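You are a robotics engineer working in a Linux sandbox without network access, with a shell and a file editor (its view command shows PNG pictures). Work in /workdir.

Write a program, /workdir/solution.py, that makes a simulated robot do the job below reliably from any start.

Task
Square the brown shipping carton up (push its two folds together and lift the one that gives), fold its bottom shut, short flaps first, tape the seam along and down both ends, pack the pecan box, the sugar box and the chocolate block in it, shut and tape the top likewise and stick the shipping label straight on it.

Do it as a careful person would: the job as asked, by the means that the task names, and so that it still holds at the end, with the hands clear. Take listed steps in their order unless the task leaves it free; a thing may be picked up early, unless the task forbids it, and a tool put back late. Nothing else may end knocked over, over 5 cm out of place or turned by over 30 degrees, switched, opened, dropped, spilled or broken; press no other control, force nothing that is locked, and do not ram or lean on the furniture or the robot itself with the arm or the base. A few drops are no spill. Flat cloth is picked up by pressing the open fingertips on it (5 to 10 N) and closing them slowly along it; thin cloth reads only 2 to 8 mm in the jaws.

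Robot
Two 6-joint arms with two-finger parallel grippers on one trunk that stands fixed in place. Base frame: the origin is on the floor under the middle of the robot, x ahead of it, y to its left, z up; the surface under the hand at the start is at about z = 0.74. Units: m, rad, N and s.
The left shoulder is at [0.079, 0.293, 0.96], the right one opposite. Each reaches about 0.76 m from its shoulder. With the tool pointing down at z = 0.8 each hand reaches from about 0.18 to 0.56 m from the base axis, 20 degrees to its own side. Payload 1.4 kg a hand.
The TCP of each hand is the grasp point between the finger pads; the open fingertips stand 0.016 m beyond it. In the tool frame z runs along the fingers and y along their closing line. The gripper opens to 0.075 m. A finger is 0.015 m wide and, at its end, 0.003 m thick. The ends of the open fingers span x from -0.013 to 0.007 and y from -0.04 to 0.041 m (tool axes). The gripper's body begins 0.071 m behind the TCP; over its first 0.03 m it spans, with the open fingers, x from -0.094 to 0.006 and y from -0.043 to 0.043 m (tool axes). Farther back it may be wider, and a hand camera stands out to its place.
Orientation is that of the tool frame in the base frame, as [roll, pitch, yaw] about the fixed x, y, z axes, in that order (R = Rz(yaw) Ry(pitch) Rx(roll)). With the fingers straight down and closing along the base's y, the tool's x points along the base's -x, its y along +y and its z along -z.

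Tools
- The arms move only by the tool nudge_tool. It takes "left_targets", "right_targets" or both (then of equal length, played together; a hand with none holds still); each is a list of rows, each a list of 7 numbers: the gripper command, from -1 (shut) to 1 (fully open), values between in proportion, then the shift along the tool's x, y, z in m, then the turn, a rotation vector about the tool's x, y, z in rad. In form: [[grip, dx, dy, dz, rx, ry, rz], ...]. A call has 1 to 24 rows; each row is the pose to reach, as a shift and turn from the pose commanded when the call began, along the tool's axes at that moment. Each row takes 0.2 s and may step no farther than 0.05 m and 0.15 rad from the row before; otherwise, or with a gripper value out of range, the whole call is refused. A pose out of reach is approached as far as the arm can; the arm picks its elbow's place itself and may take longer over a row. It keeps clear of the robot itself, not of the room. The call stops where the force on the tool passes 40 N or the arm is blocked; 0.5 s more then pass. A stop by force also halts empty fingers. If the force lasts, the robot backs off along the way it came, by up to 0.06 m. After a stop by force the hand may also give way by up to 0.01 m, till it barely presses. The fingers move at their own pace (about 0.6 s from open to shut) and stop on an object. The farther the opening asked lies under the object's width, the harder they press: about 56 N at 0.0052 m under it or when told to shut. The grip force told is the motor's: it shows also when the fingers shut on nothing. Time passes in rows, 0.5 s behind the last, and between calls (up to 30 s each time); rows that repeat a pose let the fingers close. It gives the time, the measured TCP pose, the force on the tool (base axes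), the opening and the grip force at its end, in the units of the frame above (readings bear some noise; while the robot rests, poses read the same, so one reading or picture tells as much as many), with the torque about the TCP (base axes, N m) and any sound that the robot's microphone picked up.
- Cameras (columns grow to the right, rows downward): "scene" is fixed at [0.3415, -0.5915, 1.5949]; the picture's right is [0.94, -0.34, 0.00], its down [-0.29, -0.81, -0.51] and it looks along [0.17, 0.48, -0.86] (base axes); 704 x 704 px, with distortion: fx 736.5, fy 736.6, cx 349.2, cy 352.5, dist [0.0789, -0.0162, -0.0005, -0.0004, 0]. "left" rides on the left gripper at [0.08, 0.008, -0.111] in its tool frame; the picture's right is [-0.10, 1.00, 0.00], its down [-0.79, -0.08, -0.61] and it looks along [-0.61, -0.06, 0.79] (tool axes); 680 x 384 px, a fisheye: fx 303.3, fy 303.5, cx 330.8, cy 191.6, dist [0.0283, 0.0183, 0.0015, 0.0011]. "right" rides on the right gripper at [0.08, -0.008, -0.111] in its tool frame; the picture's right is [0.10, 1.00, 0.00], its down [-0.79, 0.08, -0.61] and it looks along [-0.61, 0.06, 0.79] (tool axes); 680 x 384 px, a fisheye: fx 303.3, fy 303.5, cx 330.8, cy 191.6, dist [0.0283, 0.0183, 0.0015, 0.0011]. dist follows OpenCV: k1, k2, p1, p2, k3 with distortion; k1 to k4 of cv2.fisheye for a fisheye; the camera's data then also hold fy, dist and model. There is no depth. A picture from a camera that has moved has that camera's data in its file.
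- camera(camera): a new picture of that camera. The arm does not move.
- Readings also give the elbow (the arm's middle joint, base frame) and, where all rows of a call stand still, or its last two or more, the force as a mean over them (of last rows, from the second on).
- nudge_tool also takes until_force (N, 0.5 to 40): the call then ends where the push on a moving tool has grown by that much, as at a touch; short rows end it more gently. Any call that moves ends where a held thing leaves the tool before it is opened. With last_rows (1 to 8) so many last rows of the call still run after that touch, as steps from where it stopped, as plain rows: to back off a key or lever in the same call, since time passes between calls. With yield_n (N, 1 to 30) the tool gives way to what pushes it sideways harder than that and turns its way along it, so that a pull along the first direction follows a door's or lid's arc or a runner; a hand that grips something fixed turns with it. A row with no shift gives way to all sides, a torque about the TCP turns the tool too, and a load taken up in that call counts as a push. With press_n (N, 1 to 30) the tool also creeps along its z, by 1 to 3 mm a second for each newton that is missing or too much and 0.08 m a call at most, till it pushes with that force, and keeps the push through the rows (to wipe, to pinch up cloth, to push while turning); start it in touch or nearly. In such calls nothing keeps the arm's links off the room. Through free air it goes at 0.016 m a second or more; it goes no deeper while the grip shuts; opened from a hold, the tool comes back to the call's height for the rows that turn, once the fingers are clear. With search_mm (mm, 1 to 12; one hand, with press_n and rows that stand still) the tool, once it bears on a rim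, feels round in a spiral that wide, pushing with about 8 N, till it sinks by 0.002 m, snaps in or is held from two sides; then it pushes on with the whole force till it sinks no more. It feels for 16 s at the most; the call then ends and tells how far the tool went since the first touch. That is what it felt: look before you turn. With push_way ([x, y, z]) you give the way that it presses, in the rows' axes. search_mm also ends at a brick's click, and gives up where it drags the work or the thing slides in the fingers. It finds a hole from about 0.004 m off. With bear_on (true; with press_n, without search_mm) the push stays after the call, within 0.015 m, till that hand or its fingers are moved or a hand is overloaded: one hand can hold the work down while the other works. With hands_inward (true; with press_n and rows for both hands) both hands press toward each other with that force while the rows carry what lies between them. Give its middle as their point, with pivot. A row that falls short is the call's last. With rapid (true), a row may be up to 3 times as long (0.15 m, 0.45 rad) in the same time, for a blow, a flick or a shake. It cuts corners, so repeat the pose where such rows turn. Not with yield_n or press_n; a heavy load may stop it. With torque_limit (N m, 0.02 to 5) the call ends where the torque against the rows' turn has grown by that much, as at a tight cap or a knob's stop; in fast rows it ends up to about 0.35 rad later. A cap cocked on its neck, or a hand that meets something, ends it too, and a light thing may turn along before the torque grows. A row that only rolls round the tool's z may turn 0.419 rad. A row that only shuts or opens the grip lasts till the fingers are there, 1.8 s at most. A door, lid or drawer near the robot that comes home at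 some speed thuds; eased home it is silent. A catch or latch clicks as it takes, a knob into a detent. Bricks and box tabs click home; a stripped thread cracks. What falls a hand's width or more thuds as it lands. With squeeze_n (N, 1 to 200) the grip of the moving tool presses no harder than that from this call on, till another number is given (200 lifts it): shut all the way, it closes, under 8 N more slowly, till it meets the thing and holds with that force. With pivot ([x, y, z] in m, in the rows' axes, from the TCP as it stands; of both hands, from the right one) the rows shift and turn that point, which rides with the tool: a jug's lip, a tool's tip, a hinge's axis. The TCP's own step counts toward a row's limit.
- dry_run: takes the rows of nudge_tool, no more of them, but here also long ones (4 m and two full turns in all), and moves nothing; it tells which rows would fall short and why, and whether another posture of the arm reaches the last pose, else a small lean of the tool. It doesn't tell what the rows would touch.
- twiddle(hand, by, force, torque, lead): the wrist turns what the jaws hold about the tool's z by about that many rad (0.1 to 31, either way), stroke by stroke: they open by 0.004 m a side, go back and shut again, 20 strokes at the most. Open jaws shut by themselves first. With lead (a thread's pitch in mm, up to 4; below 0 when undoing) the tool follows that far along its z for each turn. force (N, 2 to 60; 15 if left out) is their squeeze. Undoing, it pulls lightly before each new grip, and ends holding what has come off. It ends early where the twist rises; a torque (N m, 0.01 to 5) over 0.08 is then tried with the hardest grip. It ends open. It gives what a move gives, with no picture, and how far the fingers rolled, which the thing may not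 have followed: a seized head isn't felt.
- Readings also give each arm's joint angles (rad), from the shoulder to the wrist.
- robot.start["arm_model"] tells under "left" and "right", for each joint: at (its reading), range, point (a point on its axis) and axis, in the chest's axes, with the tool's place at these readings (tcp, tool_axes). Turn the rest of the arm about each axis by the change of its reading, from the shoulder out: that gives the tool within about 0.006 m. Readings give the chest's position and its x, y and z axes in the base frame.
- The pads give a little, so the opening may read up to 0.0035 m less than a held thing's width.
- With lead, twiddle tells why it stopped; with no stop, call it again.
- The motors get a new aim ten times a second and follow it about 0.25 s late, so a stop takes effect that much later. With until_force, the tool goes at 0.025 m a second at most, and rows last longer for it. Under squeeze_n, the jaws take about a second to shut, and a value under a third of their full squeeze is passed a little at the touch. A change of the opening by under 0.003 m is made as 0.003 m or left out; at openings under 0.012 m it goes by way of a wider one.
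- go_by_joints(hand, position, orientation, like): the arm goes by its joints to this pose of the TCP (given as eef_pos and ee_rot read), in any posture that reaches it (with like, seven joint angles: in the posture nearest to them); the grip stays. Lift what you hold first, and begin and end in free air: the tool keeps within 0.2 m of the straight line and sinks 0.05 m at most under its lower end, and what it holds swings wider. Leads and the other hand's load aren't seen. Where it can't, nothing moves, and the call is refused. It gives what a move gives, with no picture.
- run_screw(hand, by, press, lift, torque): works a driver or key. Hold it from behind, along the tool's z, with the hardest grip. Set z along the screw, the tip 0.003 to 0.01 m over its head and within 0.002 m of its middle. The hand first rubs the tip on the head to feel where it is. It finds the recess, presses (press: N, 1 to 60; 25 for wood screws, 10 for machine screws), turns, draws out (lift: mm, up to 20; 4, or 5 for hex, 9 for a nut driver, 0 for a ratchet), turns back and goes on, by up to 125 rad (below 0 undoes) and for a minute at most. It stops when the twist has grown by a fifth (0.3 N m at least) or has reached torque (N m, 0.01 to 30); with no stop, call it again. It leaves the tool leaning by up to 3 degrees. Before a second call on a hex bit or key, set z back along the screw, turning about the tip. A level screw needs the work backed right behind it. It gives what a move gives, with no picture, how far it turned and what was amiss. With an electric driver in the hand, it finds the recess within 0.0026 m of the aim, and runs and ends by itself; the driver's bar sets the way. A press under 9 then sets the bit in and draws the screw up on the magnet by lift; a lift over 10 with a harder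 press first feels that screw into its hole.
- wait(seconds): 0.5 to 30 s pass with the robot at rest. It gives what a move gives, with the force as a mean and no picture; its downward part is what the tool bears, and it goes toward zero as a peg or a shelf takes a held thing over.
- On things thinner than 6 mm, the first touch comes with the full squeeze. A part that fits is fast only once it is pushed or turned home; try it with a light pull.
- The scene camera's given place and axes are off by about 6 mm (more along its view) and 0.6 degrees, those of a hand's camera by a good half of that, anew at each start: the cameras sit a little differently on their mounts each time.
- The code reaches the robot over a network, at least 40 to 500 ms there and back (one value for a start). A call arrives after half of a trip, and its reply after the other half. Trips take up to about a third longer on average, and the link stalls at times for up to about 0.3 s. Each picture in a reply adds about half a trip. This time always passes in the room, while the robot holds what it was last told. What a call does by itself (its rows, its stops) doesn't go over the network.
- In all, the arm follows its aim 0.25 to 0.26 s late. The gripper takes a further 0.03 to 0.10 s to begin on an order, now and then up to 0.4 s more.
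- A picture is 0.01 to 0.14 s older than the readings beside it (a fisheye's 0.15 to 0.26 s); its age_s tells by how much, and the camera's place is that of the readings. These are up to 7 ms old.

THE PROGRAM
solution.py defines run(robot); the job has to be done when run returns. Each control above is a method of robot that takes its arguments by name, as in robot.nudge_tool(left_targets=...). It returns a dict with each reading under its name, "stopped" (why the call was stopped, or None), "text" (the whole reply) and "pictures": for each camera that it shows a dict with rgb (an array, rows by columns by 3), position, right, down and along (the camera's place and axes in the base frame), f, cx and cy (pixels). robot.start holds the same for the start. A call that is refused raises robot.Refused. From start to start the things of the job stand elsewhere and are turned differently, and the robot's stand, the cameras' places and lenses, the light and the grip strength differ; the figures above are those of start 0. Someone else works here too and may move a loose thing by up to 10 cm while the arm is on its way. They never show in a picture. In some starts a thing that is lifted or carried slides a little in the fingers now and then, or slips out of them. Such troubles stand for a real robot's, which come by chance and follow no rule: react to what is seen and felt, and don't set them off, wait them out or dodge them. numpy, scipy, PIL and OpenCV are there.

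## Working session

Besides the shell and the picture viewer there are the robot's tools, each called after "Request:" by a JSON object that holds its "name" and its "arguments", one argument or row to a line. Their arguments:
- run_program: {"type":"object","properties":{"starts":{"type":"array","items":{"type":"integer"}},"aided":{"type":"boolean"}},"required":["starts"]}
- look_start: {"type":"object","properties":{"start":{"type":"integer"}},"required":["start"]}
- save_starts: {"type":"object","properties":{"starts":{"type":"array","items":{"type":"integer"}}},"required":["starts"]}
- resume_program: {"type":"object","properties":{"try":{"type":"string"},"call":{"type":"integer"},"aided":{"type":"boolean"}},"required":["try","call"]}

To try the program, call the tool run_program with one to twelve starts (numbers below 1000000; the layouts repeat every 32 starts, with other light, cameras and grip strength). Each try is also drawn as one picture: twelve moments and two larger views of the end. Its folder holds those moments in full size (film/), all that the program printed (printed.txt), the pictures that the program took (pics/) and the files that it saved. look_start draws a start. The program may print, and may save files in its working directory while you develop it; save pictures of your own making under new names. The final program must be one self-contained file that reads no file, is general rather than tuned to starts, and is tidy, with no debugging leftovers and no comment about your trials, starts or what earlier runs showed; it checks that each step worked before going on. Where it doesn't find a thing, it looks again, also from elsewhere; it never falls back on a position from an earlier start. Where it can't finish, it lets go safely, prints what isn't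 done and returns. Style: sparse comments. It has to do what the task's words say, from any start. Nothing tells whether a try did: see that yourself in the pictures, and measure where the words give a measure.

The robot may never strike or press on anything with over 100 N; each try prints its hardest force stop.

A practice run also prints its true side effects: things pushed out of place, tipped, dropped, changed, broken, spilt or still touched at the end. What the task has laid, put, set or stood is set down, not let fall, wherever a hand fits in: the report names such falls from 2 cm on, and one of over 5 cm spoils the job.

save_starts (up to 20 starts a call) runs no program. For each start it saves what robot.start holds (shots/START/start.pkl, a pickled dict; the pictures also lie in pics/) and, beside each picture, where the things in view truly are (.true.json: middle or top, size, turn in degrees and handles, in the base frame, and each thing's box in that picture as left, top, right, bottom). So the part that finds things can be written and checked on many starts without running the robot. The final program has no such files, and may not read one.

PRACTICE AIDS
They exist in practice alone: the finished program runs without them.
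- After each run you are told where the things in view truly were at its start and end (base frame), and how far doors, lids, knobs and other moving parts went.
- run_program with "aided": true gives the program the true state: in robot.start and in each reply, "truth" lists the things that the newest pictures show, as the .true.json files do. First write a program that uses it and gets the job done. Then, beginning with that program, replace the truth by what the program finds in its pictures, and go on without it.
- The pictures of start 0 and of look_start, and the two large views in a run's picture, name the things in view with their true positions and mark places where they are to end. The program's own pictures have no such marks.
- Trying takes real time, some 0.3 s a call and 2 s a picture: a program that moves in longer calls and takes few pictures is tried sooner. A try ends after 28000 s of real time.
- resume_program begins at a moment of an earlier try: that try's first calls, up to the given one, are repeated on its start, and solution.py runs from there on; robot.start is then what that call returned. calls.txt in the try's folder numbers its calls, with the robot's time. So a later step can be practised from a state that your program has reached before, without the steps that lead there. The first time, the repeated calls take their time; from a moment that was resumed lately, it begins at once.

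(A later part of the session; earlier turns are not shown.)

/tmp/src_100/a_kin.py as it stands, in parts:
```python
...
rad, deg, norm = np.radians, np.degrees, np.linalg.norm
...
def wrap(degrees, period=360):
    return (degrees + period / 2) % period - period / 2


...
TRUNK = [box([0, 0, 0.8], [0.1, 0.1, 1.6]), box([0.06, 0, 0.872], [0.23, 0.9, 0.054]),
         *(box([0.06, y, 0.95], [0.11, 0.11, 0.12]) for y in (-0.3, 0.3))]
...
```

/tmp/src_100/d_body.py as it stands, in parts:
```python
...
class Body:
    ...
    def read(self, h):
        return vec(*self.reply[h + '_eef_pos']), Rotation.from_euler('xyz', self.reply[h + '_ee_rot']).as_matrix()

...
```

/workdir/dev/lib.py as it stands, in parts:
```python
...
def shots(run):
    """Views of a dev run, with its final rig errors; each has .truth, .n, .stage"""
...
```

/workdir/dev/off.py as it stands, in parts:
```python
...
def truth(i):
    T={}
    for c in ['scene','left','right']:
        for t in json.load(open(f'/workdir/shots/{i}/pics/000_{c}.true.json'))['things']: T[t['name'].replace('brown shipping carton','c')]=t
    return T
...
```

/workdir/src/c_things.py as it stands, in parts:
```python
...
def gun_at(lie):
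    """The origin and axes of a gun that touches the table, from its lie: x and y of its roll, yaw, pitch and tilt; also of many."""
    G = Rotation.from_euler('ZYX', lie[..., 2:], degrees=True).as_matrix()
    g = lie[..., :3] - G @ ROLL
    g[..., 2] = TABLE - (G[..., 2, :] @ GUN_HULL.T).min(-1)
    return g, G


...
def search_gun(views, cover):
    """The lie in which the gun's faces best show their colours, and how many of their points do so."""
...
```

```bash
cd /workdir; cat src/c_things.py src/e_look.py
```

```text
# ---------------------------------------------------------------- the things

LENGTH, WIDTH, HEIGHT, FLAP, CARD = 0.22, 0.16, 0.111, 0.08, 0.0035
GOODS = {'pecan box': vec(0.115, 0.055, 0.045), 'sugar box': vec(0.1, 0.052, 0.044), 'chocolate block': vec(0.085, 0.05, 0.026)}
LABEL = vec(0.114, 0.076, 0.001)
FEEDER_TOP = TABLE + 0.075
GUN_HEIGHT = TABLE + 0.029
ROLL, ROLLER, GUN_MIDDLE, GUN_WEIGHT = vec(0.0305, 0.009, 0), vec(0.1415, -0.051, 0), vec(0.029, 0.003, 0), 4.4
GUN_HULL = np.array([*(ROLL + 0.054 * Rz(a) @ X + z * Z for a in range(0, 360, 15) for z in (-0.024, 0.024)),
                     *(ROLL + vec(x, y, -0.029) for x, y in ((-0.07, -0.03), (0, 0.03), (0.11, -0.06))),
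                     *(ROLLER + vec(x, y, z) for x, y in ((0.012, 0), (0, -0.012)) for z in (-0.026, 0.026)),
                     *itertools.product([-0.153], (-0.028, -0.006), (-0.015, 0.015))])


class Kind(NamedTuple):
    """What a thing looks like: boxes by colour to search for and to fit the outline of, and boxes to keep off."""
    patches: dict
    edges: dict
    solid: list
    least_share: float = 0.55


def disc(centre, radius, height, n=6):
    return [box(centre, [1.98 * radius, 1.98 * radius * np.tan(np.pi / 2 / n), height], Rz(180 * i / n)) for i in range(n)]


def flat_carton():
    """y runs from the right fold to the left one."""
    plates = [box([0, y, TABLE + z], [HEIGHT + 2 * FLAP - 2 * CARD * (wide == WIDTH), wide, CARD], Rx(rise))
              for y, z, wide, rise in ((0.08, 0.002, LENGTH, 0), (0.11, 0.008, WIDTH, -2), (-0.11, 0.005, WIDTH, -2), (-0.08, 0.011, LENGTH, 0))]
    return Kind({'card': plates}, {'warm': plates}, [box([0, 0, TABLE + 0.006], [HEIGHT + 2 * FLAP, LENGTH + WIDTH, 0.012])])


def packet(size, patches, edge):
    whole = [box([0, 0, TABLE + size[2] / 2], size)]
    return Kind(dict.fromkeys(patches, whole), {edge: whole}, whole)


def gun(lie=None):
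    """x runs from the handle to the roller, z toward the hub; it lies on its plate, unless another lie is given."""
    handle, hub, roll = [box([-0.091, -0.017, 0], [0.125, 0.022, 0.03])], disc(ROLL + 0.0245 * Z, 0.037, 0.002), disc(ROLL, 0.054, 0.048)
    nose = [box([0.11, -0.035, 0], [0.087, 0.056, 0.056])]
    if lie is None:
        at, edges = (GUN_HEIGHT * Z, np.eye(3)), {'red': handle + hub, 'warm': handle + roll}
        solid = [*handle, box(ROLL, [0.108, 0.108, 0.058]), *nose]
    else:
        at, edges = gun_at(lie * (0, 0, 0, 1, 1)), {'red': handle}
        solid = handle + disc(ROLL, 0.054, 0.054) + nose
        if abs(lie[4]) < 115:
            edges['orange'] = roll + [box([0.101, -0.007, 0], [0.12, 0.024, 0.048], Rz(-48))]
    return Kind({}, {colour: placed(boxes, *at) for colour, boxes in edges.items()}, placed(solid, *at), 0.5 if lie is None else 0.3)


def gun_at(lie):
    """The origin and axes of a gun that touches the table, from its lie: x and y of its roll, yaw, pitch and tilt; also of many."""
    G = Rotation.from_euler('ZYX', lie[..., 2:], degrees=True).as_matrix()
    g = lie[..., :3] - G @ ROLL
    g[..., 2] = TABLE - (G[..., 2, :] @ GUN_HULL.T).min(-1)
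    return g, G


def gun_skin():
    """Points on the gun's faces with their normals, by colour."""
    spokes, across, tape = [Rz(a) @ X for a in range(0, 360, 15)], (-0.018, -0.006, 0.006, 0.018), Rz(42) @ X
    strip = np.linspace(ROLL + 0.054 * tape, ROLLER + 0.01 * tape, 9)[3:]
    orange = [(ROLL + 0.054 * d + z * Z, d) for d in spokes for z in across] + [(ROLL + 0.046 * d + 0.024 * Z, 1.3 * Z) for d in spokes]
    orange += [(ROLL + 0.046 * d - 0.024 * Z, -Z) for d in spokes[3:10]] + [(ROLLER + 0.012 * d + z * Z, d) for d in spokes[::4] for z in across]
    orange += [(p + z * Z, s * tape) for p in strip for z in across for s in (1, -0.5)]
    red = [(ROLL + r * d + 0.025 * Z, Z) for r, n in ((0.031, 1), (0.016, 3)) for d in spokes[::n]]
    red += [(vec(x, -0.017, 0) + (n + s * cross(X, n)) * (0, 0.011, 0.015), n)
            for x in np.linspace(-0.148, -0.035, 10) for n in (Y, -Y, Z, -Z) for s in (-0.5, 0.5)]
    plate = [(vec(x, y - 0.15 * x, -0.029), -Z) for x in np.linspace(-0.02, 0.08, 8) for y in (-0.025, -0.01, 0.005)]
    return {'orange': np.array(orange), 'red': np.array(red), 'white': np.array(plate)}


def search_gun(views, cover):
    """The lie in which the gun's faces best show their colours, and how many of their points do so."""
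    rng, skin = np.random.default_rng(0), gun_skin()

    def score(lies, every):
        (g, G), total = gun_at(lies), 0
        faces = {colour: (rows[::every, 0] @ G.transpose(0, 2, 1) + g[:, None], rows[::every, 1] @ G.transpose(0, 2, 1))
                 for colour, rows in skin.items()}
        for view in views:
            shown = struck(view.p, g + G @ ROLL, cover) > 1
            for colour, (P, N) in faces.items():
                facing = np.maximum(0, (N * (view.p - P)).sum(-1) / norm(view.p - P, axis=-1))
                total = total + shown * (facing * view.bears_out(colour, P)).sum(1)
        return total * every

    rests = np.array([(0, 0), (0, 0), (0, 180), (-21, -90), (-7, 90), (-10, -45), (0, 45)])
    lies = np.column_stack([rng.uniform((0.2, -0.72, -180), (0.87, 0.05, 180), (12000, 3)), rests[rng.integers(len(rests), size=12000)]])
    scores, shake = score(lies, 7), vec(0.02, 0.02, 30, 8, 25)
    for n in np.geomspace(100, 3, 18).astype(int):
        tried = lies[np.argsort(-scores)[:n], None] + rng.normal(size=(n, 700 // n, 5)) * shake * (np.arange(700 // n) > 0)[:, None]
        scores = score(tried.reshape(-1, 5), 3 if n > 20 else 1).reshape(n, -1)
        lies, scores, shake = tried[np.arange(n), scores.argmax(1)], scores.max(1), shake * 0.86
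    return wrap(lies[scores.argmax()]), scores.max()


def feeder():
    """The label lies about the origin, and its free end stands out toward -x."""
    body, white = box([0.026, 0, TABLE + 0.037], [0.118, 0.12, 0.074]), box([-0.009, 0, FEEDER_TOP], LABEL - 0.018 * X)
    return Kind({'white': [white], 'slate': [box([0.03, y, TABLE + 0.04], [0.1, 0.012, 0.06]) for y in (-0.052, 0.052)]},
                {'white': [white]}, [body, box([0, 0, FEEDER_TOP], LABEL)])


def leaflet():
    """It leans back from the middle of its foot."""
    def spots(places, size):
        return placed([box([0, y, z], size) for y, z in places], TABLE * Z, Ry(30))
    drawings = [*itertools.product((0.15, 0.05, -0.05), (0.227, 0.137)), (-0.15, 0.23), (0.1, 0.05), (-0.1, 0.06)]
    blanks = [(-0.15, 0.14), (0, 0.05), (0.18, 0.05), (-0.18, 0.05)]
    sheet = spots([(0, 0.15)], [0.002, 0.42, 0.3])
    return Kind({'warm': spots(drawings, [0.002, 0.05, 0.05]), 'white': spots(blanks, [0.002, 0.05, 0.07])}, {'white': sheet}, sheet, 0.4)


KINDS = {'flat carton': flat_carton(), 'tape gun': gun(), 'label': feeder(), 'leaflet': leaflet(),
         'pecan box': packet(GOODS['pecan box'], ['orange'], 'warm'),
         'sugar box': packet(GOODS['sugar box'], ['blue', 'blue or white'], 'blue or white'),
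         'chocolate block': packet(GOODS['chocolate block'], ['red'], 'warm or white')}


def stood(boxes, place):
    return placed(boxes, vec(place[0], place[1], 0), Rz(place[2]))


def on_table(parts):
    """The shape of rigid parts that stand at (x, y, yaw)."""
    return lambda place: {colour: stood(boxes, place) for colour, boxes in parts.items()}


FLAPS = 'left', 'right', 'near', 'far'
OPEN, TUCKED, AJAR, SHUT = (0, 0, 0, 0), (90, 90, 0, 0), (90, 90, 55, 55), (90, 90, 90, 90)


class Carton(NamedTuple):
    """The squared carton with its flaps' angles. Its axes: v across the seam, u along it, and toward the upper end."""
    c: np.ndarray
    R: np.ndarray
    upper: tuple
    lower: tuple
    skew: float = 0.0

    @property
    def v(self):
        return self.R[:, 0]

    @property
    def u(self):
        return self.R[:, 1]

    @property
    def place(self):
        yaw = heading(self.v) if abs(self.v[2]) < 0.7 else heading(self.u) - 90
        return vec(*self.c[:2], yaw)

    def at(self, v, u, z):
        """A point, from the middle of the upper end."""
        return self.c + self.R @ vec(v, u, HEIGHT / 2 + z)

    def flap(self, name, angle, end=1):
        """The middle of a flap's hinge, the way from there to its free edge, and its outer normal."""
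        s, askew, up = 1 if name in ('left', 'far') else -1, self.R @ Rz(self.skew), end * self.R[:, 2]
        if name in SIDE:
            hinge, out = s * (LENGTH + CARD) / 2 * self.u + (HEIGHT / 2 - CARD) * up, s * askew[:, 1]
        else:
            hinge, out = s * (WIDTH + CARD) / 2 * askew[:, 0] + HEIGHT / 2 * up, s * self.v
        return self.c + hinge, cos(angle) * up - sin(angle) * out, cos(angle) * out + sin(angle) * up

    def plates(self):
        boxes = []
        for name, upper, lower in zip(FLAPS, self.upper, self.lower):
            wide = WIDTH if name in SIDE else LENGTH
            hinge, d, n = self.flap(name, 0)
            boxes.append(box(hinge - d * ((hinge - self.c) @ d), [HEIGHT, wide + CARD, CARD], frame(n, d)))
            for end, angle in ((1, upper), (-1, lower)):
                hinge, d, n = self.flap(name, angle, end)
                boxes.append(box(hinge + d * FLAP / 2, [FLAP, wide, CARD], frame(n, d)))
        return boxes

    def put(self, place, tilt=None, clear=0.0):
        """The same carton at (x, y, yaw), its lowest edge this far over the table."""
        tilt = Rz(-self.place[2]) @ self.R if tilt is None else tilt
        k = self._replace(c=vec(place[0], place[1], 0), R=Rz(place[2]) @ tilt)
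        lowest = min(c[2] - np.abs(R[2]) @ half for c, R, half in k.plates())
        return k._replace(c=k.c + (TABLE + clear - lowest) * Z)


def carton(place, tilt, upper, lower):
    return Carton(vec(0, 0, 0), np.eye(3), upper, lower).put(place, tilt)


STANDING, LYING, ON_END = np.eye(3), Ry(-90), Rx(-90)


# ---------------------------------------------------------------- looking

EYE = vec(0.08, 0, -0.111)
WHERE = {'flat carton': ((0.45, 0, 0), (0.2, 0.22, 60)), 'leaflet': ((0.72, 0, 0), (0.2, 0.3, 35)),
         'label': ((0.57, 0.3, 0), (0.22, 0.25, 60)), 'sugar box': ((0.43, -0.2, 0), (0.27, 0.38, 100)),
         'pecan box': ((0.43, 0.2, 0), (0.27, 0.38, 100)), 'chocolate block': ((0.43, 0.2, 0), (0.27, 0.38, 100))}
GUN_HAUNTS = (0.58, -0.25), (0.45, -0.5), (0.68, -0.35)
SIDES = (65, 35), (25, 45), (95, 30), (0, 60)
ROUND_TRIP = (70, 35, 0.5, 0), (70, 35, 0.42, -50), (20, 50, 0.34, -50), (20, 50, 0.34, 0), (45, 35, 0.42, 50), (70, 50, 0.34, 50)


def around(h, target, bearing, rise, far, spin=0):
    """The pose in which the hand's camera has the target in the free half of its picture."""
    d = Rz(-SIDE[h] * bearing) @ Ry(rise) @ X
    R = frame(d, -Z) @ Rz(SIDE[h] * spin) @ Ry(25.6)
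    return target - far * d - R @ EYE, R


class Looker(Body):
    """Finds the things with the cameras."""

    def __init__(self, robot):
        super().__init__(robot)
        self.kinds, self.places, self.carton, self.gun_lie = dict(KINDS), {}, None, None
        self.views, self.look_again, self.attempt = [], None, 0

    def shoot(self, name):
        picture = self.robot.camera(camera=name)['pictures'][name]
        return View(name, picture, {h: self.read(h) for h in SIDE}, {h: hand_balls(self.width(h)) for h in SIDE}, self.rig)

    def vantage(self, h, target, far, side):
        """A pose within reach that shows the target, as nearly as may be from this (bearing, rise)."""
        want = vec(*side, far * 300)
        options = itertools.product(range(-45, 121, 15), (20, 35, 45, 60, 75), far * vec(0.7, 0.85, 1, 1.2) * 300)
        room = self.room(h)
        for bearing, rise, reach in sorted(options, key=lambda option: norm((option - want) * (0.6, 1, 1))):
            pose = around(h, target, bearing, rise, reach / 300)
            q, spare = ik(h, *pose)
            if spare > 0.15 and room(q) > 0.04:
                return pose
        raise Trouble(f'the {h} hand has no place to look from')

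    def watch(self, target, hands=SIDE, far=0.45, attempt=0):
        for h in sorted(hands, key=lambda h: -SIDE[h] * self.pose(h)[0][1], reverse=True):
            self.travel(h, self.vantage(h, target, far, SIDES[attempt % 4]))
        self.views = [self.shoot(name) for name in ('scene', *hands)]
        return self.views

    def note(self, name, place):
        self.places[name], self.world[name] = place, stood(self.kinds[name].solid, place)

    def match(self, name, views, guess):
        """The thing's place if the views show it near the guess."""
        fits = []
        for x, y in ((0, 0), (0, 0.012), (0, -0.012), (0.012, 0), (-0.012, 0)):
            fits.append(fit(views, on_table(self.kinds[name].edges), guess + Rz(guess[2]) @ vec(x, y, 0), vec(0.02, 0.02, 12),
                            self.boxes(name, 'table', 'unknown'), (16, 10, 6, 4, 3), 0.008))
            if fits[-1][1] > 0.75 or fits[0][1] < 0.25:
                break
        place, share, length = max(fits, key=lambda found: found[1])
        self.log_match(name, guess, place, share, length)  # DEV
        if share > self.kinds[name].least_share and share * length > 0.1:
            self.note(name, place)
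            return place
        return None

    def seek(self, name, views):
        if name in self.places and (place := self.match(name, views, self.places[name])) is not None:
            return place
        guess = search(views, KINDS[name].patches, *WHERE[name])
        return next((p for turn in (0, 30, -30) if (p := self.match(name, views, guess + turn * Z)) is not None), None)

    def still_there(self, name, *cameras):
        place = self.places[name]
        seen = self.match(name, [self.shoot(camera) for camera in cameras], place)
        return seen is not None and norm((seen - place) * (1, 1, 0.001)) < 0.02

    def find(self, name, hands, views=()):
        """Looks for a thing, from ever other places, and gives (x, y, yaw)."""
        for attempt in range(-bool(views), 4):
            if attempt >= 0:
                about = self.places[name] if name in self.places and attempt < 2 else WHERE[name][0]
                views = self.watch(vec(*about[:2], TABLE + 0.03), hands, 0.45 if len(hands) > 1 else 0.36, attempt)
            place = self.seek(name, views)
            if place is not None:
                return place
        raise Trouble(f'the {name} is not to be seen')

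    def spot_gun(self, views=()):
        """Gives the gun's place. One that has tumbled is looked at from several sides, and its lie is noted."""
        name, seen = 'tape gun', list(views)
        about = self.places.get(name)
        for attempt in range(6):
            if attempt or not views:
                views = self.watch(vec(*about[:2], TABLE + 0.03), ['right'], 0.36, attempt)
                seen = seen[-6:] + views
            about, score = search_gun(seen, [*TRUNK, *self.world.get('carton', ())])
            self.say('lie', about, score)  # DEV
            flat = np.abs(about[3:]).max() < 16
            if score < 20:
                about = GUN_HAUNTS[attempt % 3]
            elif flat or attempt > 1:
                self.gun_lie = None if flat else about
                self.kinds[name] = gun(self.gun_lie)
                place = self.match(name, views if flat else seen, vec(*gun_at(about)[0][:2], about[2]) if flat else about[:3])
                if place is not None:
                    return place
        raise Trouble('the tape gun is not to be seen')

    def calibrate(self):
        """Looks at the flat carton from many postures, and learns from that what the readings are off by."""
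        self.world['unknown'] = [box([0.5, 0, TABLE], [0.5, 1.1, 0.16]), box([0.75, 0, 0.87], [0.2, 0.7, 0.27])]
        middle, kind = vec(0.44, 0, TABLE + 0.02), KINDS['flat carton']
        for h in SIDE:
            self.travel(h, around(h, middle, *ROUND_TRIP[0]), 0.075)
        for _ in range(3):
            views = [self.shoot(name) for name in ('scene', *SIDE)]
            for h, s in SIDE.items():
                low = [(vec(x, s * y, z), Rz(-s * yaw) @ Ry(-pitch) @ DOWN)
                       for x, y, z, yaw, pitch in ((0.42, 0.15, 0.88, 0, 20), (0.45, 0.05, 0.89, 75, 15), (0.38, 0.1, 0.9, 30, 45))]
                for pose in [around(h, middle, *view) for view in ROUND_TRIP[1:]] + low:
                    self.travel(h, pose)
                    views.append(self.shoot(h))
                self.travel(h, around(h, middle, *ROUND_TRIP[0]))
            guess = search(views[:3], kind.patches, *WHERE['flat carton'])
            place, share, _ = fit(views, on_table(kind.edges), guess, vec(0.05, 0.05, 10), reach=(40, 30, 20, 12, 6, 4, 3), rig=self.rig)
            self.log_match('flat carton', guess, place, share, 0)  # DEV
            if share > 0.75:
                self.note('flat carton', place)
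                for name in list(WHERE)[1:]:
                    self.find(name, ['left' if WHERE[name][0][1] > 0 else 'right'], views)
                self.spot_gun(views[::2])
                del self.world['unknown']
                return
            self.rig.error[:] = 0
        raise Trouble('the flat carton is not to be seen')

    def expect(self, k):
        self.carton, self.world['carton'] = k, k.plates()

    def match_carton(self, views, k, skew=3.0, flaps=4.0):
        """The carton that the views show at or near k, and the share of its outline that they bear out."""
        def shaped(v):
            return k._replace(skew=v[3], upper=tuple(v[4:8])).put(v[:3])

        def shape(v):
            return {'warm': shaped(v)._replace(lower=tuple(v[8:])).plates()}

        def fitted(guess):
            doubt = np.r_[0.02, 0.02, 10, skew, np.broadcast_to(flaps, 4), [0.1 if angle else 4 for angle in k.lower]]
            values, share, length = fit(views, shape, np.r_[guess, k.skew, k.upper, k.lower], doubt, self.boxes('carton', 'table'), (20, 12, 8, 5, 3))
            self.log_carton(guess, shaped(values), share, length)  # DEV
            return shaped(values), share * min(1, length / 0.3)

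        fits = [fitted(k.place)]
        if fits[0][1] < 0.78:
            fits.append(fitted(search(views, {'card': k.put(vec(0, 0, 0)).plates()}, k.place, (0.13, 0.13, 35), 500)))
        return max(fits, key=lambda found: found[1])

    def see_carton(self, *expected, enough=0.78, **doubts):
        """Looks at the carton, which is in one of these states."""
        self.look_again = partial(self.see_carton, *expected, enough=1, **doubts)
        for attempt in range(3):
            views, fits = self.watch(self.carton.c, attempt=attempt), []
            for k in expected:
                fits.append(self.match_carton(views, k, **doubts))
                if fits[-1][1] > enough:
                    break
            k, share = max(fits, key=lambda found: found[1])
            if share > (0.55 if self.attempt < 2 else 0.45):
                self.look_again = None
                return self.expect(k)
        raise Trouble('the carton is not as expected')

    def approach(self, *stops):
        """Takes hands to the carton, each to (hand, pose, opening), and makes sure that it has not been moved meanwhile."""
        for stop in stops:
            self.travel(*stop)
        seen, share = self.match_carton([self.shoot(name) for name in ('scene', *SIDE)], self.carton)
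        if share < 0.4:
            raise Trouble('the carton is not where it was')
        if share > 0.6 and norm((seen.place - self.carton.place) * (1, 1, 0.002)) > 0.022:
            self.expect(seen)
            raise Trouble('the carton has been moved')

    @contextmanager
    def handling(self, *outcomes, **doubts):
        """Looks afterwards which of these states the carton is in, even if the handling failed."""
        try:
            yield
            self.expect(outcomes[0])
        except Trouble as trouble:
            print(trouble)
            self.failed('handling', trouble)  # DEV
            self.let_go()
            self.world['carton'] = self.world['carton'] + outcomes[0].plates()
            doubts['enough'] = 1
        self.see_carton(*outcomes, **doubts)
```

```bash
cd /workdir; cat src/h_pack.py src/i_label.py; cat /tmp/t4.py; cat dev/b7.py; cat dev/hooks.py
```

```text
# ---------------------------------------------------------------- packing

class Stowage(NamedTuple):
    """Which hand packs a thing, where in the carton, and how it holds and leans it."""
    hand: str
    v: float
    u: float
    along: float
    tilt: float
    lean: float


STOW_PLACE = vec(0.39, -0.02, 10)
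STOWAGE = {'pecan box': Stowage('left', 0.05, 0.012, -0.03, 12, 14),
           'sugar box': Stowage('right', -0.025, 0.052, 0.018, 20, 0),
           'chocolate block': Stowage('left', -0.025, -0.054, 0.02, 20, 0)}


def goods_grip(name):
    """The tool's pose in the frame of the thing, whose x points to the camera's side."""
    s = STOWAGE[name]
    return vec(s.along, 0, GOODS[name][2] / 2 - 0.004), frame(vec(-sin(s.tilt), 0, -cos(s.tilt)), X)


def goods_grasp(name, place, up=0.0):
    (p, R), G = goods_grip(name), Rz(place[2])
    return vec(*place[:2], TABLE + GOODS[name][2] / 2 + up) + G @ p, G @ R


def stow(k, name, up, weight=0.0):
    """The command that holds a thing this high over its place in the carton."""
    s, size, (p, R) = STOWAGE[name], GOODS[name], goods_grip(name)
    extra = ramp(up, 0.08, 0.19) * (22 - s.tilt)
    lean = s.lean or 8 * ramp(up, 0.12, 0.2)
    G = k.R @ Ry(-lean) @ Rz(90 * SIDE[s.hand]) @ Ry(extra)
    c = k.at(s.v * (1 - 0.5 * ramp(up, *((0.02, 0.1) if s.lean else (0.055, 0.11)))), s.u - SIDE[s.hand] * 0.001 * extra, 0)
    c[2] = TABLE + 2 * CARD + size[2] / 2 + size[1] / 2 * sin(lean) + up
    return loaded(s.hand, c + G @ p, G @ R, (c, weight * Z))


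def stow_reach(k, name):
    return 0.1 * margin(STOWAGE[name].hand, [stow(k, name, up, 2) for up in (0, 0.1, 0.21)])


class Packer(Taper):
    """Puts the goods into the carton."""

    def grasp_for(self, name, place):
        """How much room the better of the two grips on a thing has, and the thing's place for that grip."""
        h, size = STOWAGE[name].hand, GOODS[name]
        rim = lattice(stood([box([0, 0, FEEDER_TOP], size * (1, 1, 0))], place), 0.02)
        overhead = distance(self.world['label'], rim).min() - 0.008
        return max(((min(overhead, self.ease(h, [back(goods_grasp(name, p), d) for d in (0, 0.03, 0.06)] + [goods_grasp(name, p, 0.07)],
                                             (name, 'table'), size[1] + 0.016) - 0.005), p)
                    for p in (place, place + 180 * Z)), key=lambda option: option[0])

    def in_carton(self, place, rim=0.0):
        k = self.carton
        return (np.abs((vec(*place[:2], 0) - k.c) @ k.R)[:2] < vec(WIDTH, LENGTH) / 2 + rim).all()

    def pick(self, name, attempt):
        """Takes a thing up from the table, or else draws it to where it can be taken; tells whether it is held."""
        h, size = STOWAGE[name].hand, GOODS[name]
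        room, self.places[name] = self.grasp_for(name, self.places[name])
        self.say('fetch', name, room, self.places[name])  # DEV
        if room < -0.002 * attempt:
            self.drag(h, name, size[2] * Z, 7, (-35, -15, 0, 15, 35, 145, 165, 180, 195, 215),
                      lambda place: min(place[0] - min(0.36, self.nearest), self.grasp_for(name, place)[0]))
        elif self.close_in(h, name, partial(goods_grasp, name), size[1] + 0.018, size[1], 40):
            del self.world[name]
            self.load[h] = carried(goods_grip(name), balls(X * (0.02 - size[0] / 2), X * (size[0] / 2 - 0.02), 4, 0.034))
            self.go(h, goods_grasp(name, self.places[name], 0.07))
        return len(self.load[h]) > 0

    def lower(self, name):
        """Sets a held thing down in the carton: on the floor, or else on what is in its way."""
        h, k = STOWAGE[name].hand, self.carton
        self.go(h, *(stow(k, name, up, 2) for up in between(0.19, 0.065, 6)), step=0.02)
        short = 0.7 * np.clip(stow(k, name, 0.065)[0] - self.pose(h)[0], -0.008, 0.008) * (1, 1, 0)
        for aside in (0, -0.007, -0.012):
            high, low, down = ((p + short + aside * k.v, R) for p, R in (stow(k, name, 0.06, 2), stow(k, name, 0.025, 2), stow(k, name, -0.006)))
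            self.go(h, high, low, step=0.012)
            self.say('low', short, self.pose(h)[0] - stow(k, name, 0.025)[0])  # DEV
            if self.pose(h)[0][2] < stow(k, name, 0.034)[0][2]:
                self.go(h, down, step=0.008)
                break
        self.peek('down', h)  # DEV
        self.go(h, self.pose(h))
        self.jaws(h, GOODS[name][1] + 0.008)
        self.load[h] = EMPTY

    def rise(self, name):
        """Takes the hand out of the carton."""
        h, k = STOWAGE[name].hand, self.carton
        p, R = self.pose(h)
        ups = [up for up in (0.1, 0.15, 0.19) if stow(k, name, up)[0][2] > p[2] + 0.03]
        self.go(h, (p + 0.03 * k.R @ Ry(-STOWAGE[name].lean) @ Z, R), *(stow(k, name, up) for up in ups), step=0.02)
        self.peek('out', h)  # DEV

    def put_back(self, name):
        h, place = STOWAGE[name].hand, self.places[name]
        self.travel(h, goods_grasp(name, place, 0.07))
        self.go(h, goods_grasp(name, place, -0.002))
        self.load[h] = EMPTY
        self.note(name, place)
        self.withdraw(h, 0.06, GOODS[name][1] + 0.018)

    def pack(self, name):
        h, lost = STOWAGE[name].hand, None
        for attempt in range(9):
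            if stow_reach(self.carton, name) < 0.002 or abs(self.carton.place[2] - STOW_PLACE[2]) > 15:
                self.swivel(choose(near(STOW_PLACE, 0.06, 0.01), lambda p: norm(p - STOW_PLACE) / 8,
                                   lambda p: [self.gap(RING, p, 'carton') + 0.02, stow_reach(self.carton.put(p), name)], 0.02), 0.01)
            try:
                if self.in_carton(self.find(name, [h])):
                    break
            except Trouble:
                if lost is None or not self.in_carton(lost, 0.04):
                    raise
                break
            try:
                if self.pick(name, attempt):
                    self.approach((h, stow(self.carton, name, 0.21, 2)))
                    self.lower(name)
                    self.rise(name)
                    break
            except Trouble as trouble:
                print(trouble)
                self.failed('pack', trouble)  # DEV
                lost = self.pose(h)[0]
                if self.in_carton(lost):
                    self.rise(name)
                with suppress(Slipped):
                    if len(self.load[h]):
                        self.put_back(name)
                self.jaws(h, 0.06)
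                self.see_carton(self.carton)
        else:
            raise Trouble(f'the {name} cannot be picked up')
        self.world.pop(name, None)
        self.see_carton(self.carton)

# ---------------------------------------------------------------- labelling

BITE, LABEL_V = 0.014, -0.037


def nip(point, yaw, pitch, swing, roll):
    """The jaws one over the other with their tips at the point, and the label running from there along yaw."""
    R = Rz(yaw) @ Ry(pitch) @ Rz(swing) @ frame(X, roll * Y)
    return point - R @ TIP, R


def at_feeder(place, grip, out=0.0, up=0.0):
    return nip(vec(*place[:2], FEEDER_TOP + up) + Rz(place[2]) @ X * (BITE - LABEL[0] / 2 - out), place[2], *grip)


def over_top(k, grip, up, out=0.0, shift=np.zeros(3)):
    """The left hand at the label's place on the carton, shifted by (v, u, yaw)."""
    along = k.R @ Rz(shift[2]) @ -Y
    return nip(k.at(LABEL_V + shift[0], shift[1], CARD / 2 + up) - along * (LABEL[0] / 2 - BITE + out), heading(along), *grip)


def dab(k, v, u, force=0.0, up=0.0):
    """The right fingertips on the label, coming from the carton's right."""
    return touch('right', k.at(LABEL_V + v, u, CARD / 2 + up), k.R @ Ry(-22) @ DOWN, -force * Z)


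class Labeller(Packer):
    """Sticks the label on."""
    label_grip, label_laid = None, False

    def take_label(self):
        """Pinches the label's free end and lifts it off the feeder; gives the grip."""
        k = self.carton
        for _ in range(4):
            self.find('label', ['left'])
            self.travel('left', self.vantage('left', vec(*self.places['label'][:2], FEEDER_TOP), 0.25, SIDES[1]))
            if not self.still_there('label', 'left'):
                continue
            place = self.places['label']
            feeder, self.world['label'] = self.world['label'], self.world['label'][:1]

            def worth(grip):
                poses = [at_feeder(place, grip, *step) for step in ((0.04, 0.006), (0, 0), (0.05, 0.11))]
                poses += [over_top(k, grip, up, out, turn * Z) for up, out, turn in ((0.1, -0.02, 0), (0.005, 0, -8), (0.005, 0, 8), (0.05, 0.08, 0))]
                yield self.ease('left', poses, ('carton',), 0.02)

            grip = choose(itertools.product((30, 38), (0, -15, 15, -30), (-1, 1)), lambda g: 0.0003 * (g[0] - 30 + abs(g[1])), worth, 0.01)
            self.say('nip', grip, choose.most)  # DEV
            self.world['label'] = feeder
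            self.travel('left', at_feeder(place, grip, 0.04, 0.006), 0.032)
            if self.still_there('label', 'left', 'scene'):
                self.world['label'] = feeder[:1]
                self.settle('left', at_feeder(place, grip, 0, -0.001))
                self.jaws('left', 0, squeeze_n=200)
                self.go('left', *(at_feeder(place, grip, *step) for step in ((0.005, 0.01), (0.015, 0.03), (0.04, 0.05), (0.05, 0.11))), step=0.012)
                return grip
        raise Trouble('the label cannot be picked up')

    def see_label(self):
        """How far the label on the carton lies off its place, as (v, u, yaw); None if it isn't seen there."""
        k, views = self.carton, [self.shoot(name) for name in ('right', 'scene')]

        def whole(v):
            return k._replace(c=k.c + v[:3], R=k.R @ Rz(v[3]))

        values, _, _ = fit(views, lambda v: {'warm': whole(v).plates()}, np.zeros(4), vec(0.006, 0.006, 0.004, 3), reach=(14, 8, 5, 3), step=0.008)
        s = whole(values)

        def shape(v):
            return {'plain': placed([box(-0.009 * X, LABEL - 0.018 * X)], s.at(LABEL_V + v[0], v[1], CARD), s.R @ Rz(v[2] - 90))}

        fits = [fit(views, shape, v * X, vec(0.015, 0.015, 8), reach=(24, 14, 8, 4, 3), step=0.006) for v in (0, -0.03, 0.03)]
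        off, share, length = max(fits, key=lambda found: found[1] * found[2])
        self.log_label(off, share, length, values)  # DEV
        return off if share > 0.5 and share * length > 0.1 else None

    def press_label(self, off, spots):
        k, spots = self.carton, off[:2] + spots
        self.travel('right', dab(k, *spots[0], up=0.04), 0)
        self.go('right', *(dab(k, *spot, *step) for spot in spots for step in ((0, 0.012), (0, 0.003), (3, 0), (6, 0), (0, 0.012))),
                dab(k, *spots[-1], up=0.04), step=0.01)

    def lay_label(self, grip):
        """Lays the label on the carton, turns it straight while it still slides, tacks it down and lets go of it."""
        k, shift = self.carton, np.zeros(3)
        self.load['left'] = balls([0, 0, 0.02], [0, 0, 0.1], 4, 0.045)
        self.travel('left', over_top(k, grip, 0.1, -0.02))
        self.load['left'] = EMPTY
        self.travel('right', self.vantage('right', k.at(LABEL_V, -0.01, 0), 0.26, (95, 55)), 0.075)
        try:
            self.go('left', *(over_top(k, grip, *step) for step in ((0.06, -0.02), (0.03, -0.006), (0.006, 0))), step=0.008)
            for _ in range(5):
                off = self.see_label()
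                if off is None:
                    return
                if norm(off / (0.005, 0.012, 1.5)) < 1:
                    break
                shift = np.clip(shift - 0.8 * off, -vec(0.03, 0.03, 15), vec(0.03, 0.03, 15))
                self.go('left', over_top(k, grip, 0.018, 0, shift), over_top(k, grip, 0.006, 0, shift), step=0.005)
            self.checkpoint('laid')  # DEV
            self.press_label(off, [(0, u) for u in (-0.045, -0.022, 0)])
        finally:
            self.label_grip, self.label_laid = None, True
            self.go('left', over_top(k, grip, 0.009, 0, shift), opening=0.012)
            self.go('left', over_top(k, grip, 0.009, 0.03, shift), over_top(k, grip, 0.05, 0.08, shift), step=0.008)

    def check_label(self):
        self.travel('left', self.vantage('left', self.carton.c, 0.45, SIDES[0]))
        self.travel('right', self.vantage('right', self.carton.at(LABEL_V, 0, 0), 0.3, (95, 55)), 0.075)
        off = self.see_label()
        if off is None:
            self.label_laid = False
            raise Trouble('the label has not come onto the carton')
        return off

    def label(self):
        if not self.label_laid:
            self.label_grip = self.label_grip or self.take_label()
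            self.lay_label(self.label_grip)
        self.press_label(self.check_label(), [(v, u) for u in (0, -0.022, -0.045, 0.022, 0.045) for v in (0, -0.026, 0.026)])
        if abs(self.check_label()[2]) > 5:
            print('The label does not lie straight.')


exec(open('/workdir/dev/lib.py').read())
import os
for run in sys.argv[1:]:
    S,_=shots(run); V=[s() for s in S if s.stage==0][:19]; T=[v.truth['red tape gun'] for v in V if 'red tape gun' in v.truth]
    V=V[::2]; t0=time.time(); lie,sc=search_gun(V,TRUNK); g,G=gun_at(lie); t=T[0]
    print(run,lie.round(2),'e',((g-t['centre'])*1e3).round(),round(wrap(lie[2]-t['yaw'])),'score %.0f'%sc,'%.1fs'%(time.time()-t0),end=' | ')
    # later single looks
    out=[]
    for a,b in zip(S,S[1:]):
        if a.stage in(4,10,12) and a.name=='scene' and b.name=='right' and b.n==a.n+1 and 'red tape gun' in b.truth and b.truth['red tape gun']['centre'][2]<0.78 and len(out)<5:
            t=b.truth['red tape gun']; lie,sc=search_gun([a(),b()],TRUNK); g,G=gun_at(lie)
            out.append('%d/%d/%d:%d'%(norm(g-t['centre'])*1e3,wrap(lie[2]-t['yaw']),np.abs(lie[3:]).max(),sc))
    print(*out,flush=True)

def arm_drop(job, n):
    spy = job.robot; real = spy.robot
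    def nudge(**kw):
        rows = kw.get('right_targets')
        if rows and len(job.load['right']) and job.drop is not None:
            if job.drop < len(rows):
                rows = [list(r) for r in rows[:job.drop + 3]]; rows += [list(rows[-1])] * (job.drop + 3 - len(rows)) if len(rows) < 22 else []
                for r in rows[job.drop:]: r[0] = 0.5
                job.drop = None; r = real.nudge_tool(right_targets=rows); spy.n += 2
                r = dict(real.go_by_joints(hand='right', position=list(r['right_eef_pos']), orientation=list(r['right_ee_rot'])))
                r['stopped'] = 'the held thing left the tool'; job.opening['right'] = 0.056
                return r
            job.drop -= len(rows)
        spy.n += 1
        return real.nudge_tool(**kw)
    spy.nudge_tool = nudge; job.drop = n

def BODY(job):
    job.survey(); job.stage = 4
    rng = np.random.default_rng(int(job.home[0] * 1e5))
    class Landed(Exception): pass
    for trial in range(7):
        k = carton(SEAM_PLACE, STANDING, AJAR, SHUT if rng.random() < 0.5 else OPEN); job.expect(k)
        n = int(rng.integers(10, 36)); arm_drop(job, n)
        def failed(name, trouble):
            if isinstance(trouble, Slipped): job.lay_gun(TAPING_GRIP); raise Landed
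            OUT.append('FAIL %s' % trouble)
        job.failed = failed
        try:
            grip = job.take_gun(k, lambda grip: Stroke(job, k, grip).pose(*POISED))
            left, job.drop = job.drop, None
            job.lay_gun(grip); OUT.append('no drop: rows %d' % (n - left)); continue
        except Landed: pass
        except Trouble as t: OUT.append('END %s' % t); return
        job.drop = None
        job.watch(vec(0.55, -0.3, 0.77), ['right'], 0.36, 0)
        t = job.seen.get('red tape gun')
        OUT.append('row %d -> %s' % (n, t and '%s y%d t%d' % (mm(t['centre']), t['yaw'], t['tilt'])))
        if not t or t['tilt'] > 8:
            job.checkpoint('down')
            for a in (1, 2, 3):
                with suppress(Trouble): job.watch(vec(*(t['centre'] if t else (0.55, -0.3, 0.77))), ['right'], 0.36, a)
            return


import base64, pickle, time, traceback
np.set_printoptions(precision=3, suppress=True, linewidth=200)
OUT = []


class Done(Exception): pass


class Spy:
    def __init__(s, robot): s.robot, s.start, s.n, s.truth, s.Refused = robot, robot.start, 0, {}, robot.Refused
    def __getattr__(s, name):
        def call(**kw):
            r = getattr(s.robot, name)(**kw); s.n += 1
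            if name == 'camera': s.truth = {t['name'].replace('brown shipping carton', 'c'): t for t in r.get('truth') or []}
            return r
        return call


def true_carton(T):
    walls = [n for n in T if n.endswith('wall')]
    if not walls: return None
    h = -unit(T[walls[0]]['axis']); a = None
    for n, t in T.items():
        if 'flap' not in n: continue
        s = n.split(); ax = np.array(t['axis']) * (1 if s[2] == 'top' else -1)
        if s[1] in ('front', 'back'): a = ax * (1 if s[1] == 'back' else -1); break
        a = np.cross(ax * (1 if s[1] == 'left' else -1), h) * -1
    if a is None: return None
    a = unit(a - h * (a @ h)); w = np.cross(h, a)
    th = T[walls[0]]['now'] if 'back' not in walls[0] else 180 - T[walls[0]]['now']
    off = {'left': 0.11175 * a, 'right': -0.11175 * a, 'back': 0.08175 * (-cos(th) * a + sin(th) * w)}
    c = np.mean([np.array(T[n]['centre']) - off[n.split()[1]] for n in walls], 0)
    return c, np.column_stack([a, w, h]), th, {''.join(x[0] for x in n.split()[1:3]): round(t['now']) for n, t in sorted(T.items()) if 'flap' in n}


def mm(v): return '(' + ' '.join('%d' % round(x * 1e3) for x in v) + ')'
def xyy(p): return '(%d %d %d)' % (round(p[0] * 1e3), round(p[1] * 1e3), round(p[2]))


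class Dev(Job):
    pending = None
    def say(s, *a, quiet=False):
        line = ' '.join(str(np.round(x, 3)) if isinstance(x, (np.ndarray, float)) else str(x) for x in a)
        print('#%d' % s.robot.n, line)
        if not quiet and LOUD(s.stage): OUT.append(line)
    def shoot(s, name):
        v = super().shoot(name); s.seen.update(s.robot.truth)
        s.shots.append(dict(n=s.robot.n, name=name, read=v.read, hands=v.hands, told=v.told, f=v.f, c=v.c, k=v.k, fisheye=v.fisheye, grey=v.grey, truth=s.robot.truth, stage=s.stage))
        return v
    def move(s, *a, **kw):
        s.seen = {}; t = s.reply['time']
        try: return super().move(*a, **kw)
        except Trouble as e:
            if not isinstance(e, Slipped):
                print('STOP', ' '.join('%s%s f%s' % (h[0], mm(s.tip(h)), np.round(s.reply[h + '_contact_force']).astype(int)) for h in SIDE), s.reply['text'].split('stops so far')[-1][:400].replace('\n', ' ')); raise
            OUT.append('SLIP #%d %.1fs %s' % (s.robot.n, s.reply['time'] - t, ' '.join(h[0] + mm(s.pose(h)[0]) for h in a[0]))); print(OUT[-1], s.reply['text'][:300]); raise
    def truth_line(s):
        k = true_carton(s.seen)
        if k is None: return 'unseen'
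        c, K, th, fl = k
        tilt = deg(np.arccos(np.abs(K[2]).max()))
        return 'c%s y%d th%d%s %s' % (mm(c), wrap(heading(K[:, 0]) - 90 if abs(K[2, 0]) < 0.7 else heading(K[:, 1]), 180), th, ' tilt%d' % tilt if tilt > 2 else '', ' '.join('%s%d' % x for x in fl.items() if abs(x[1]) > 2))
    def peek(s, tag, cam=None):
        hands = ' '.join('%s%s F%s f%s' % (h[0], mm(s.tip(h)), s.push(h, s.tip(h)).round().astype(int), np.round(s.reply[h + '_contact_force']).astype(int)) for h in SIDE)
        if not PEEK(s.stage): return s.say(tag, hands, quiet=True)
        for c in [cam] if cam else ('scene', 'left', 'right'):
            if cam or true_carton(s.seen) is None: s.shoot(c)
        things = ' '.join('%s%s y%d t%d' % (n[:3], mm(t['centre']), t['yaw'], t['tilt']) for n, t in s.seen.items() if n in GOODS and cam)
        s.say(tag, s.truth_line(), things); s.say('   ', hands, quiet=True)
    def peek_gun(s, k, cam=None):
        if not PEEK(s.stage): return
        if cam: s.shoot(cam)
        for c in ('scene', 'left', 'right'):
            s.shoot(c); t = s.seen.get('red tape gun'); K = true_carton(s.seen)
            if t and K: break
        else: return
        u = K[1][:, 0] * np.sign(K[1][:, 0] @ k.u); k = k._replace(c=K[0], R=frame(Z, cross(u, Z)))
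        g = vec(*t['centre']); d = vec(*t['handles'][0]) - g
        beta = deg(np.arctan2(d[2], d @ k.u) + np.arctan2(0.017, 0.0935)); side = deg(np.arcsin(d @ k.v / 0.095))
        r = g + gun_axes(k, beta) @ ROLLER - k.at(0, 0, 0) - k.v * sin(side) * 0.14
        s.say('roller true', mm(k.R.T @ r), 'b%d s%d' % (beta, side), 'est', mm(s.last_at), s.truth_line())
    def log_off(s, h, off, loud=False):
        print('#%d off %s %d%s' % (s.robot.n, h, off * 1e3, ' !' * loud))
        if loud: OUT.append('OFF %s %d' % (h[0], off * 1e3))
    def log_stroke(s, st, want, at, g, G):
        s.last_at = at
        s.say('stroke', np.array(want), 'e', mm(at - vec(0, *want[:2])), 'F', (st.k.R.T @ s.push('right', g + G @ ROLLER, (g + G @ GUN_MIDDLE, GUN_WEIGHT * Z))).round(1), s.reply.get('heard') or '', quiet=True)
    def log_match(s, name, guess, place, share, length):
        T, e = {**s.first, **s.seen}, ''
        t = T.get({'tape gun': 'red tape gun', 'label': 'shipping label', 'flat carton': 'c back wall'}.get(name, name))
        if t:
            p = vec(*t['centre'][:2], t.get('yaw', 0) + 90 * (name == 'label'))
            if name == 'flat carton': yaw = heading(-vec(*t['axis'])); p = vec(*(vec(*t['centre']) + Rz(yaw) @ Y * 0.08)[:2], yaw)
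            e = xyy(vec(*(place - p)[:2], wrap(place[2] - p[2], 180)))
        s.say('saw', name[:7], xyy(place), 'e' + e, '%.2f %.1f' % (share, length), quiet=share > 0.7 and name != 'flat carton')
    def log_carton(s, guess, k, share, length):
        s.say('saw k', xyy(k.place), 'sk%d' % k.skew, np.round(k.upper).astype(int), '%.2f %.1f' % (share, length), '|', s.truth_line())
    def log_label(s, off, share, length, values):
        t, K, k, T = s.seen.get('shipping label'), true_carton(s.seen), s.carton, ''
        if t and K:
            u = K[1][:, 0] * np.sign(K[1][:, 0] @ k.u); kt = k._replace(c=K[0], R=frame(Z, cross(u, Z)))
            T = 'true %s y%.1f t%d %s' % (mm(kt.R.T @ (vec(*t['centre']) - kt.at(LABEL_V, 0, 0))), wrap(t['yaw'] - heading(kt.v), 180), t['tilt'], t['foot_top_z'])
        s.say('label', mm(off[:2]), '%.1f %.2f %.1f' % (off[2], share, length), T)
    def checkpoint(s, tag):
        d = {k: v for k, v in s.__dict__.items() if k not in ('robot', 'reply', 'shots', 'seen', 'rig', 'carton', 'views', 'look_again')}
        d.update(error=s.rig.error, grey=s.rig.greys, k=s.carton and tuple(s.carton), calls=s.robot.n)
        pickle.dump(d, open('ck_%s%s.pkl' % (s.stage, tag), 'wb'))
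        print('CK %s%s call %d time %.0f real %.0f' % (s.stage, tag, s.robot.n, s.reply['time'], time.time() - s.t0))
    def skip(s, i):
        if i < s.stage: return True
        s.stage = i; s.checkpoint(''); OUT.append('[%d]' % i)
        if i > LAST: raise Done
    def failed(s, name, trouble):
        OUT.append('FAIL %s: %s' % (name, str(trouble)[:150])); print('#%d' % s.robot.n, ' '.join('%s:%d' % (f.name, f.lineno) for f in traceback.extract_tb(trouble.__traceback__)))
        if STRICT and s.stage > 1 and sum(l.startswith('FAIL') and 'carton up' not in l for l in OUT[OUT.index('[2]') if '[2]' in OUT else 0:]) >= STRICT: s.shoot('scene'); raise Done


def develop(robot):
    job = Dev(Spy(robot)); job.shots, job.seen, job.stage = [], {}, 0
    job.first = {t['name'].replace('brown shipping carton', 'c'): t for t in robot.start.get('truth') or []}
    if STATE:
        d = pickle.loads(base64.b64decode(STATE)); job.rig.error, grey, k = d.pop('error'), d.pop('grey'), d.pop('k'); job.rig.greys = {n: g if isinstance(g, list) else [g] for n, g in grey.items()}
        job.carton, job.robot.n = k and Carton(*k), d.pop('calls'); job.__dict__.update(d)
        for h in SIDE:
            if norm(job.sent[h][0] - job.read(h)[0]) > 0.012 and not len(job.load[h]):
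                OUT.append('RESYNC ' + h); job.reply = job.robot.go_by_joints(hand=h, position=list(job.reply[h + '_eef_pos']), orientation=list(job.reply[h + '_ee_rot']))
                job.sent[h], job.opening[h] = job.read(h), job.width(h)
    job.t0 = time.time()
    try:
        BODY(job) if BODY else job.work()
    except Done: pass
    except Exception: OUT.append(traceback.format_exc()[-600:])
    pickle.dump((job.shots, job.rig.error), open('shots.pkl', 'wb'))
    print("\t" * 0 + " " * (2200 - min(TAIL, len('\n'.join(OUT)))) + '\n' + '\n'.join(OUT)[-TAIL:] + '\ncalls %d time %.0f real %.0f' % (job.robot.n, job.reply['time'], time.time() - job.t0))
```

```bash
cd /workdir; cat > /tmp/t4.py <<'EOF'
exec(open('/workdir/dev/lib.py').read())
import os
for run in sys.argv[1:]:
    S,_=shots(run); V=[s() for s in S if s.stage==0][:19]; T=[s.truth['red tape gun'] for s in S if 'red tape gun' in s.truth]
    V=V[::2]; t0=time.time(); lie,sc=search_gun(V,TRUNK); g,G=gun_at(lie); t=T[0]
    print(run,lie.round(2),'e',((g-t['centre'])*1e3).round(),round(wrap(lie[2]-t['yaw'])),'score %.0f'%sc,'%.1fs'%(time.time()-t0),end=' | ')
    out=[]
    for a,b in zip(S,S[1:]):
        if a.stage in(4,10,12) and a.name=='scene' and b.name=='right' and b.n==a.n+1 and 'red tape gun' in b.truth and b.truth['red tape gun']['centre'][2]<0.78 and len(out)<4:
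            t=b.truth['red tape gun']; lie,sc=search_gun([a(),b()],TRUNK); g,G=gun_at(lie)
            out.append('%d/%d/%d:%d'%(norm(g-t['centre'])*1e3,wrap(lie[2]-t['yaw']),np.abs(lie[3:]).max(),sc))
    print(*out,flush=True)
EOF
ls -d runs/101* 2>/dev/null | head -3; ls | head -30; (time python3 /tmp/t4.py 101_start3 101_start6 101_start22 101_start33 101_start34 101_start37 > /tmp/o1.txt 2>&1) 2>&1 | grep real & python3 /tmp/t4.py 101_start39 101_start63 101_start42 101_start43 101_start46 101_start47 > /tmp/o2.txt 2>&1; wait; cat /tmp/o1.txt /tmp/o2.txt
```

```text
runs/101_start22
runs/101_start3
runs/101_start33
dev
pics
runs
shots
solution.py
src
start0
real	1m5.182s
101_start3 [ 0.63 -0.37  4.48 -0.12  0.88] e [6. 6. 0.] 0 score 218 5.7s | 7/1/1:72 5/2/3:75 9/2/2:66 6/1/0:76
101_start6 [ 0.61 -0.28  7.89 -0.1   0.29] e [-5. -2.  0.] 0 score 233 5.1s | 7/3/0:69 3/-1/0:70 5/0/2:61 6/0/1:71
101_start22 [  0.61  -0.49 -11.45  -0.26   0.92] e [-5. -3.  1.] 0 score 208 5.4s | 11/-2/1:86 20/0/3:36 16/2/3:32 17/1/1:35
101_start33 [ 0.56 -0.41  7.8  -0.35 -0.48] e [-7. -3.  0.] -2 score 217 5.2s | 8/0/2:71 10/0/3:77 12/2/5:72 15/0/5:83
101_start34 [ 0.58 -0.26 13.04 -0.48 -0.55] e [ 2. -1.  0.] 1 score 220 5.1s | 11/1/0:49 9/0/4:38 8/1/7:33
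101_start37 [ 0.52 -0.36 -1.22  0.56  0.01] e [-3.  3.  1.] -2 score 169 5.0s | 9/-1/0:49 9/2/5:25 6/1/3:40 5/1/4:44
101_start39 [ 0.56 -0.35  8.9  -0.73 -0.53] e [-8. -1.  0.] -1 score 238 5.5s | 16/-1/1:50 18/0/3:44 17/0/4:40
101_start63 [ 0.58 -0.38 17.73 -0.   -0.14] e [-15.  -2.   0.] -2 score 223 5.7s | 28/-3/9:35 30/1/3:38
101_start42 [ 0.67 -0.35 10.95 -1.24 -0.22] e [ 8. 21.  1.] 3 score 184 5.4s | 20/1/0:88 18/2/0:97 20/2/2:91 18/2/1:99
101_start43 [ 0.69 -0.31 13.87 -0.17  0.18] e [ 6. 19.  0.] 3 score 189 5.4s | 18/1/0:60 16/2/1:57 17/1/0:73 16/1/1:54
101_start46 [ 0.54 -0.19 14.05  0.    0.  ] e [10. 10.  0.] -1 score 250 5.4s | 506/1/108:13 488/-59/107:13 344/-56/110:19 10/2/3:29
101_start47 [ 0.52 -0.41 -2.14  1.01 -2.07] e [-8.  5.  2.] -3 score 125 5.3s | 2/0/0:47 5/1/4:40 8/3/6:35 6/1/3:38
```

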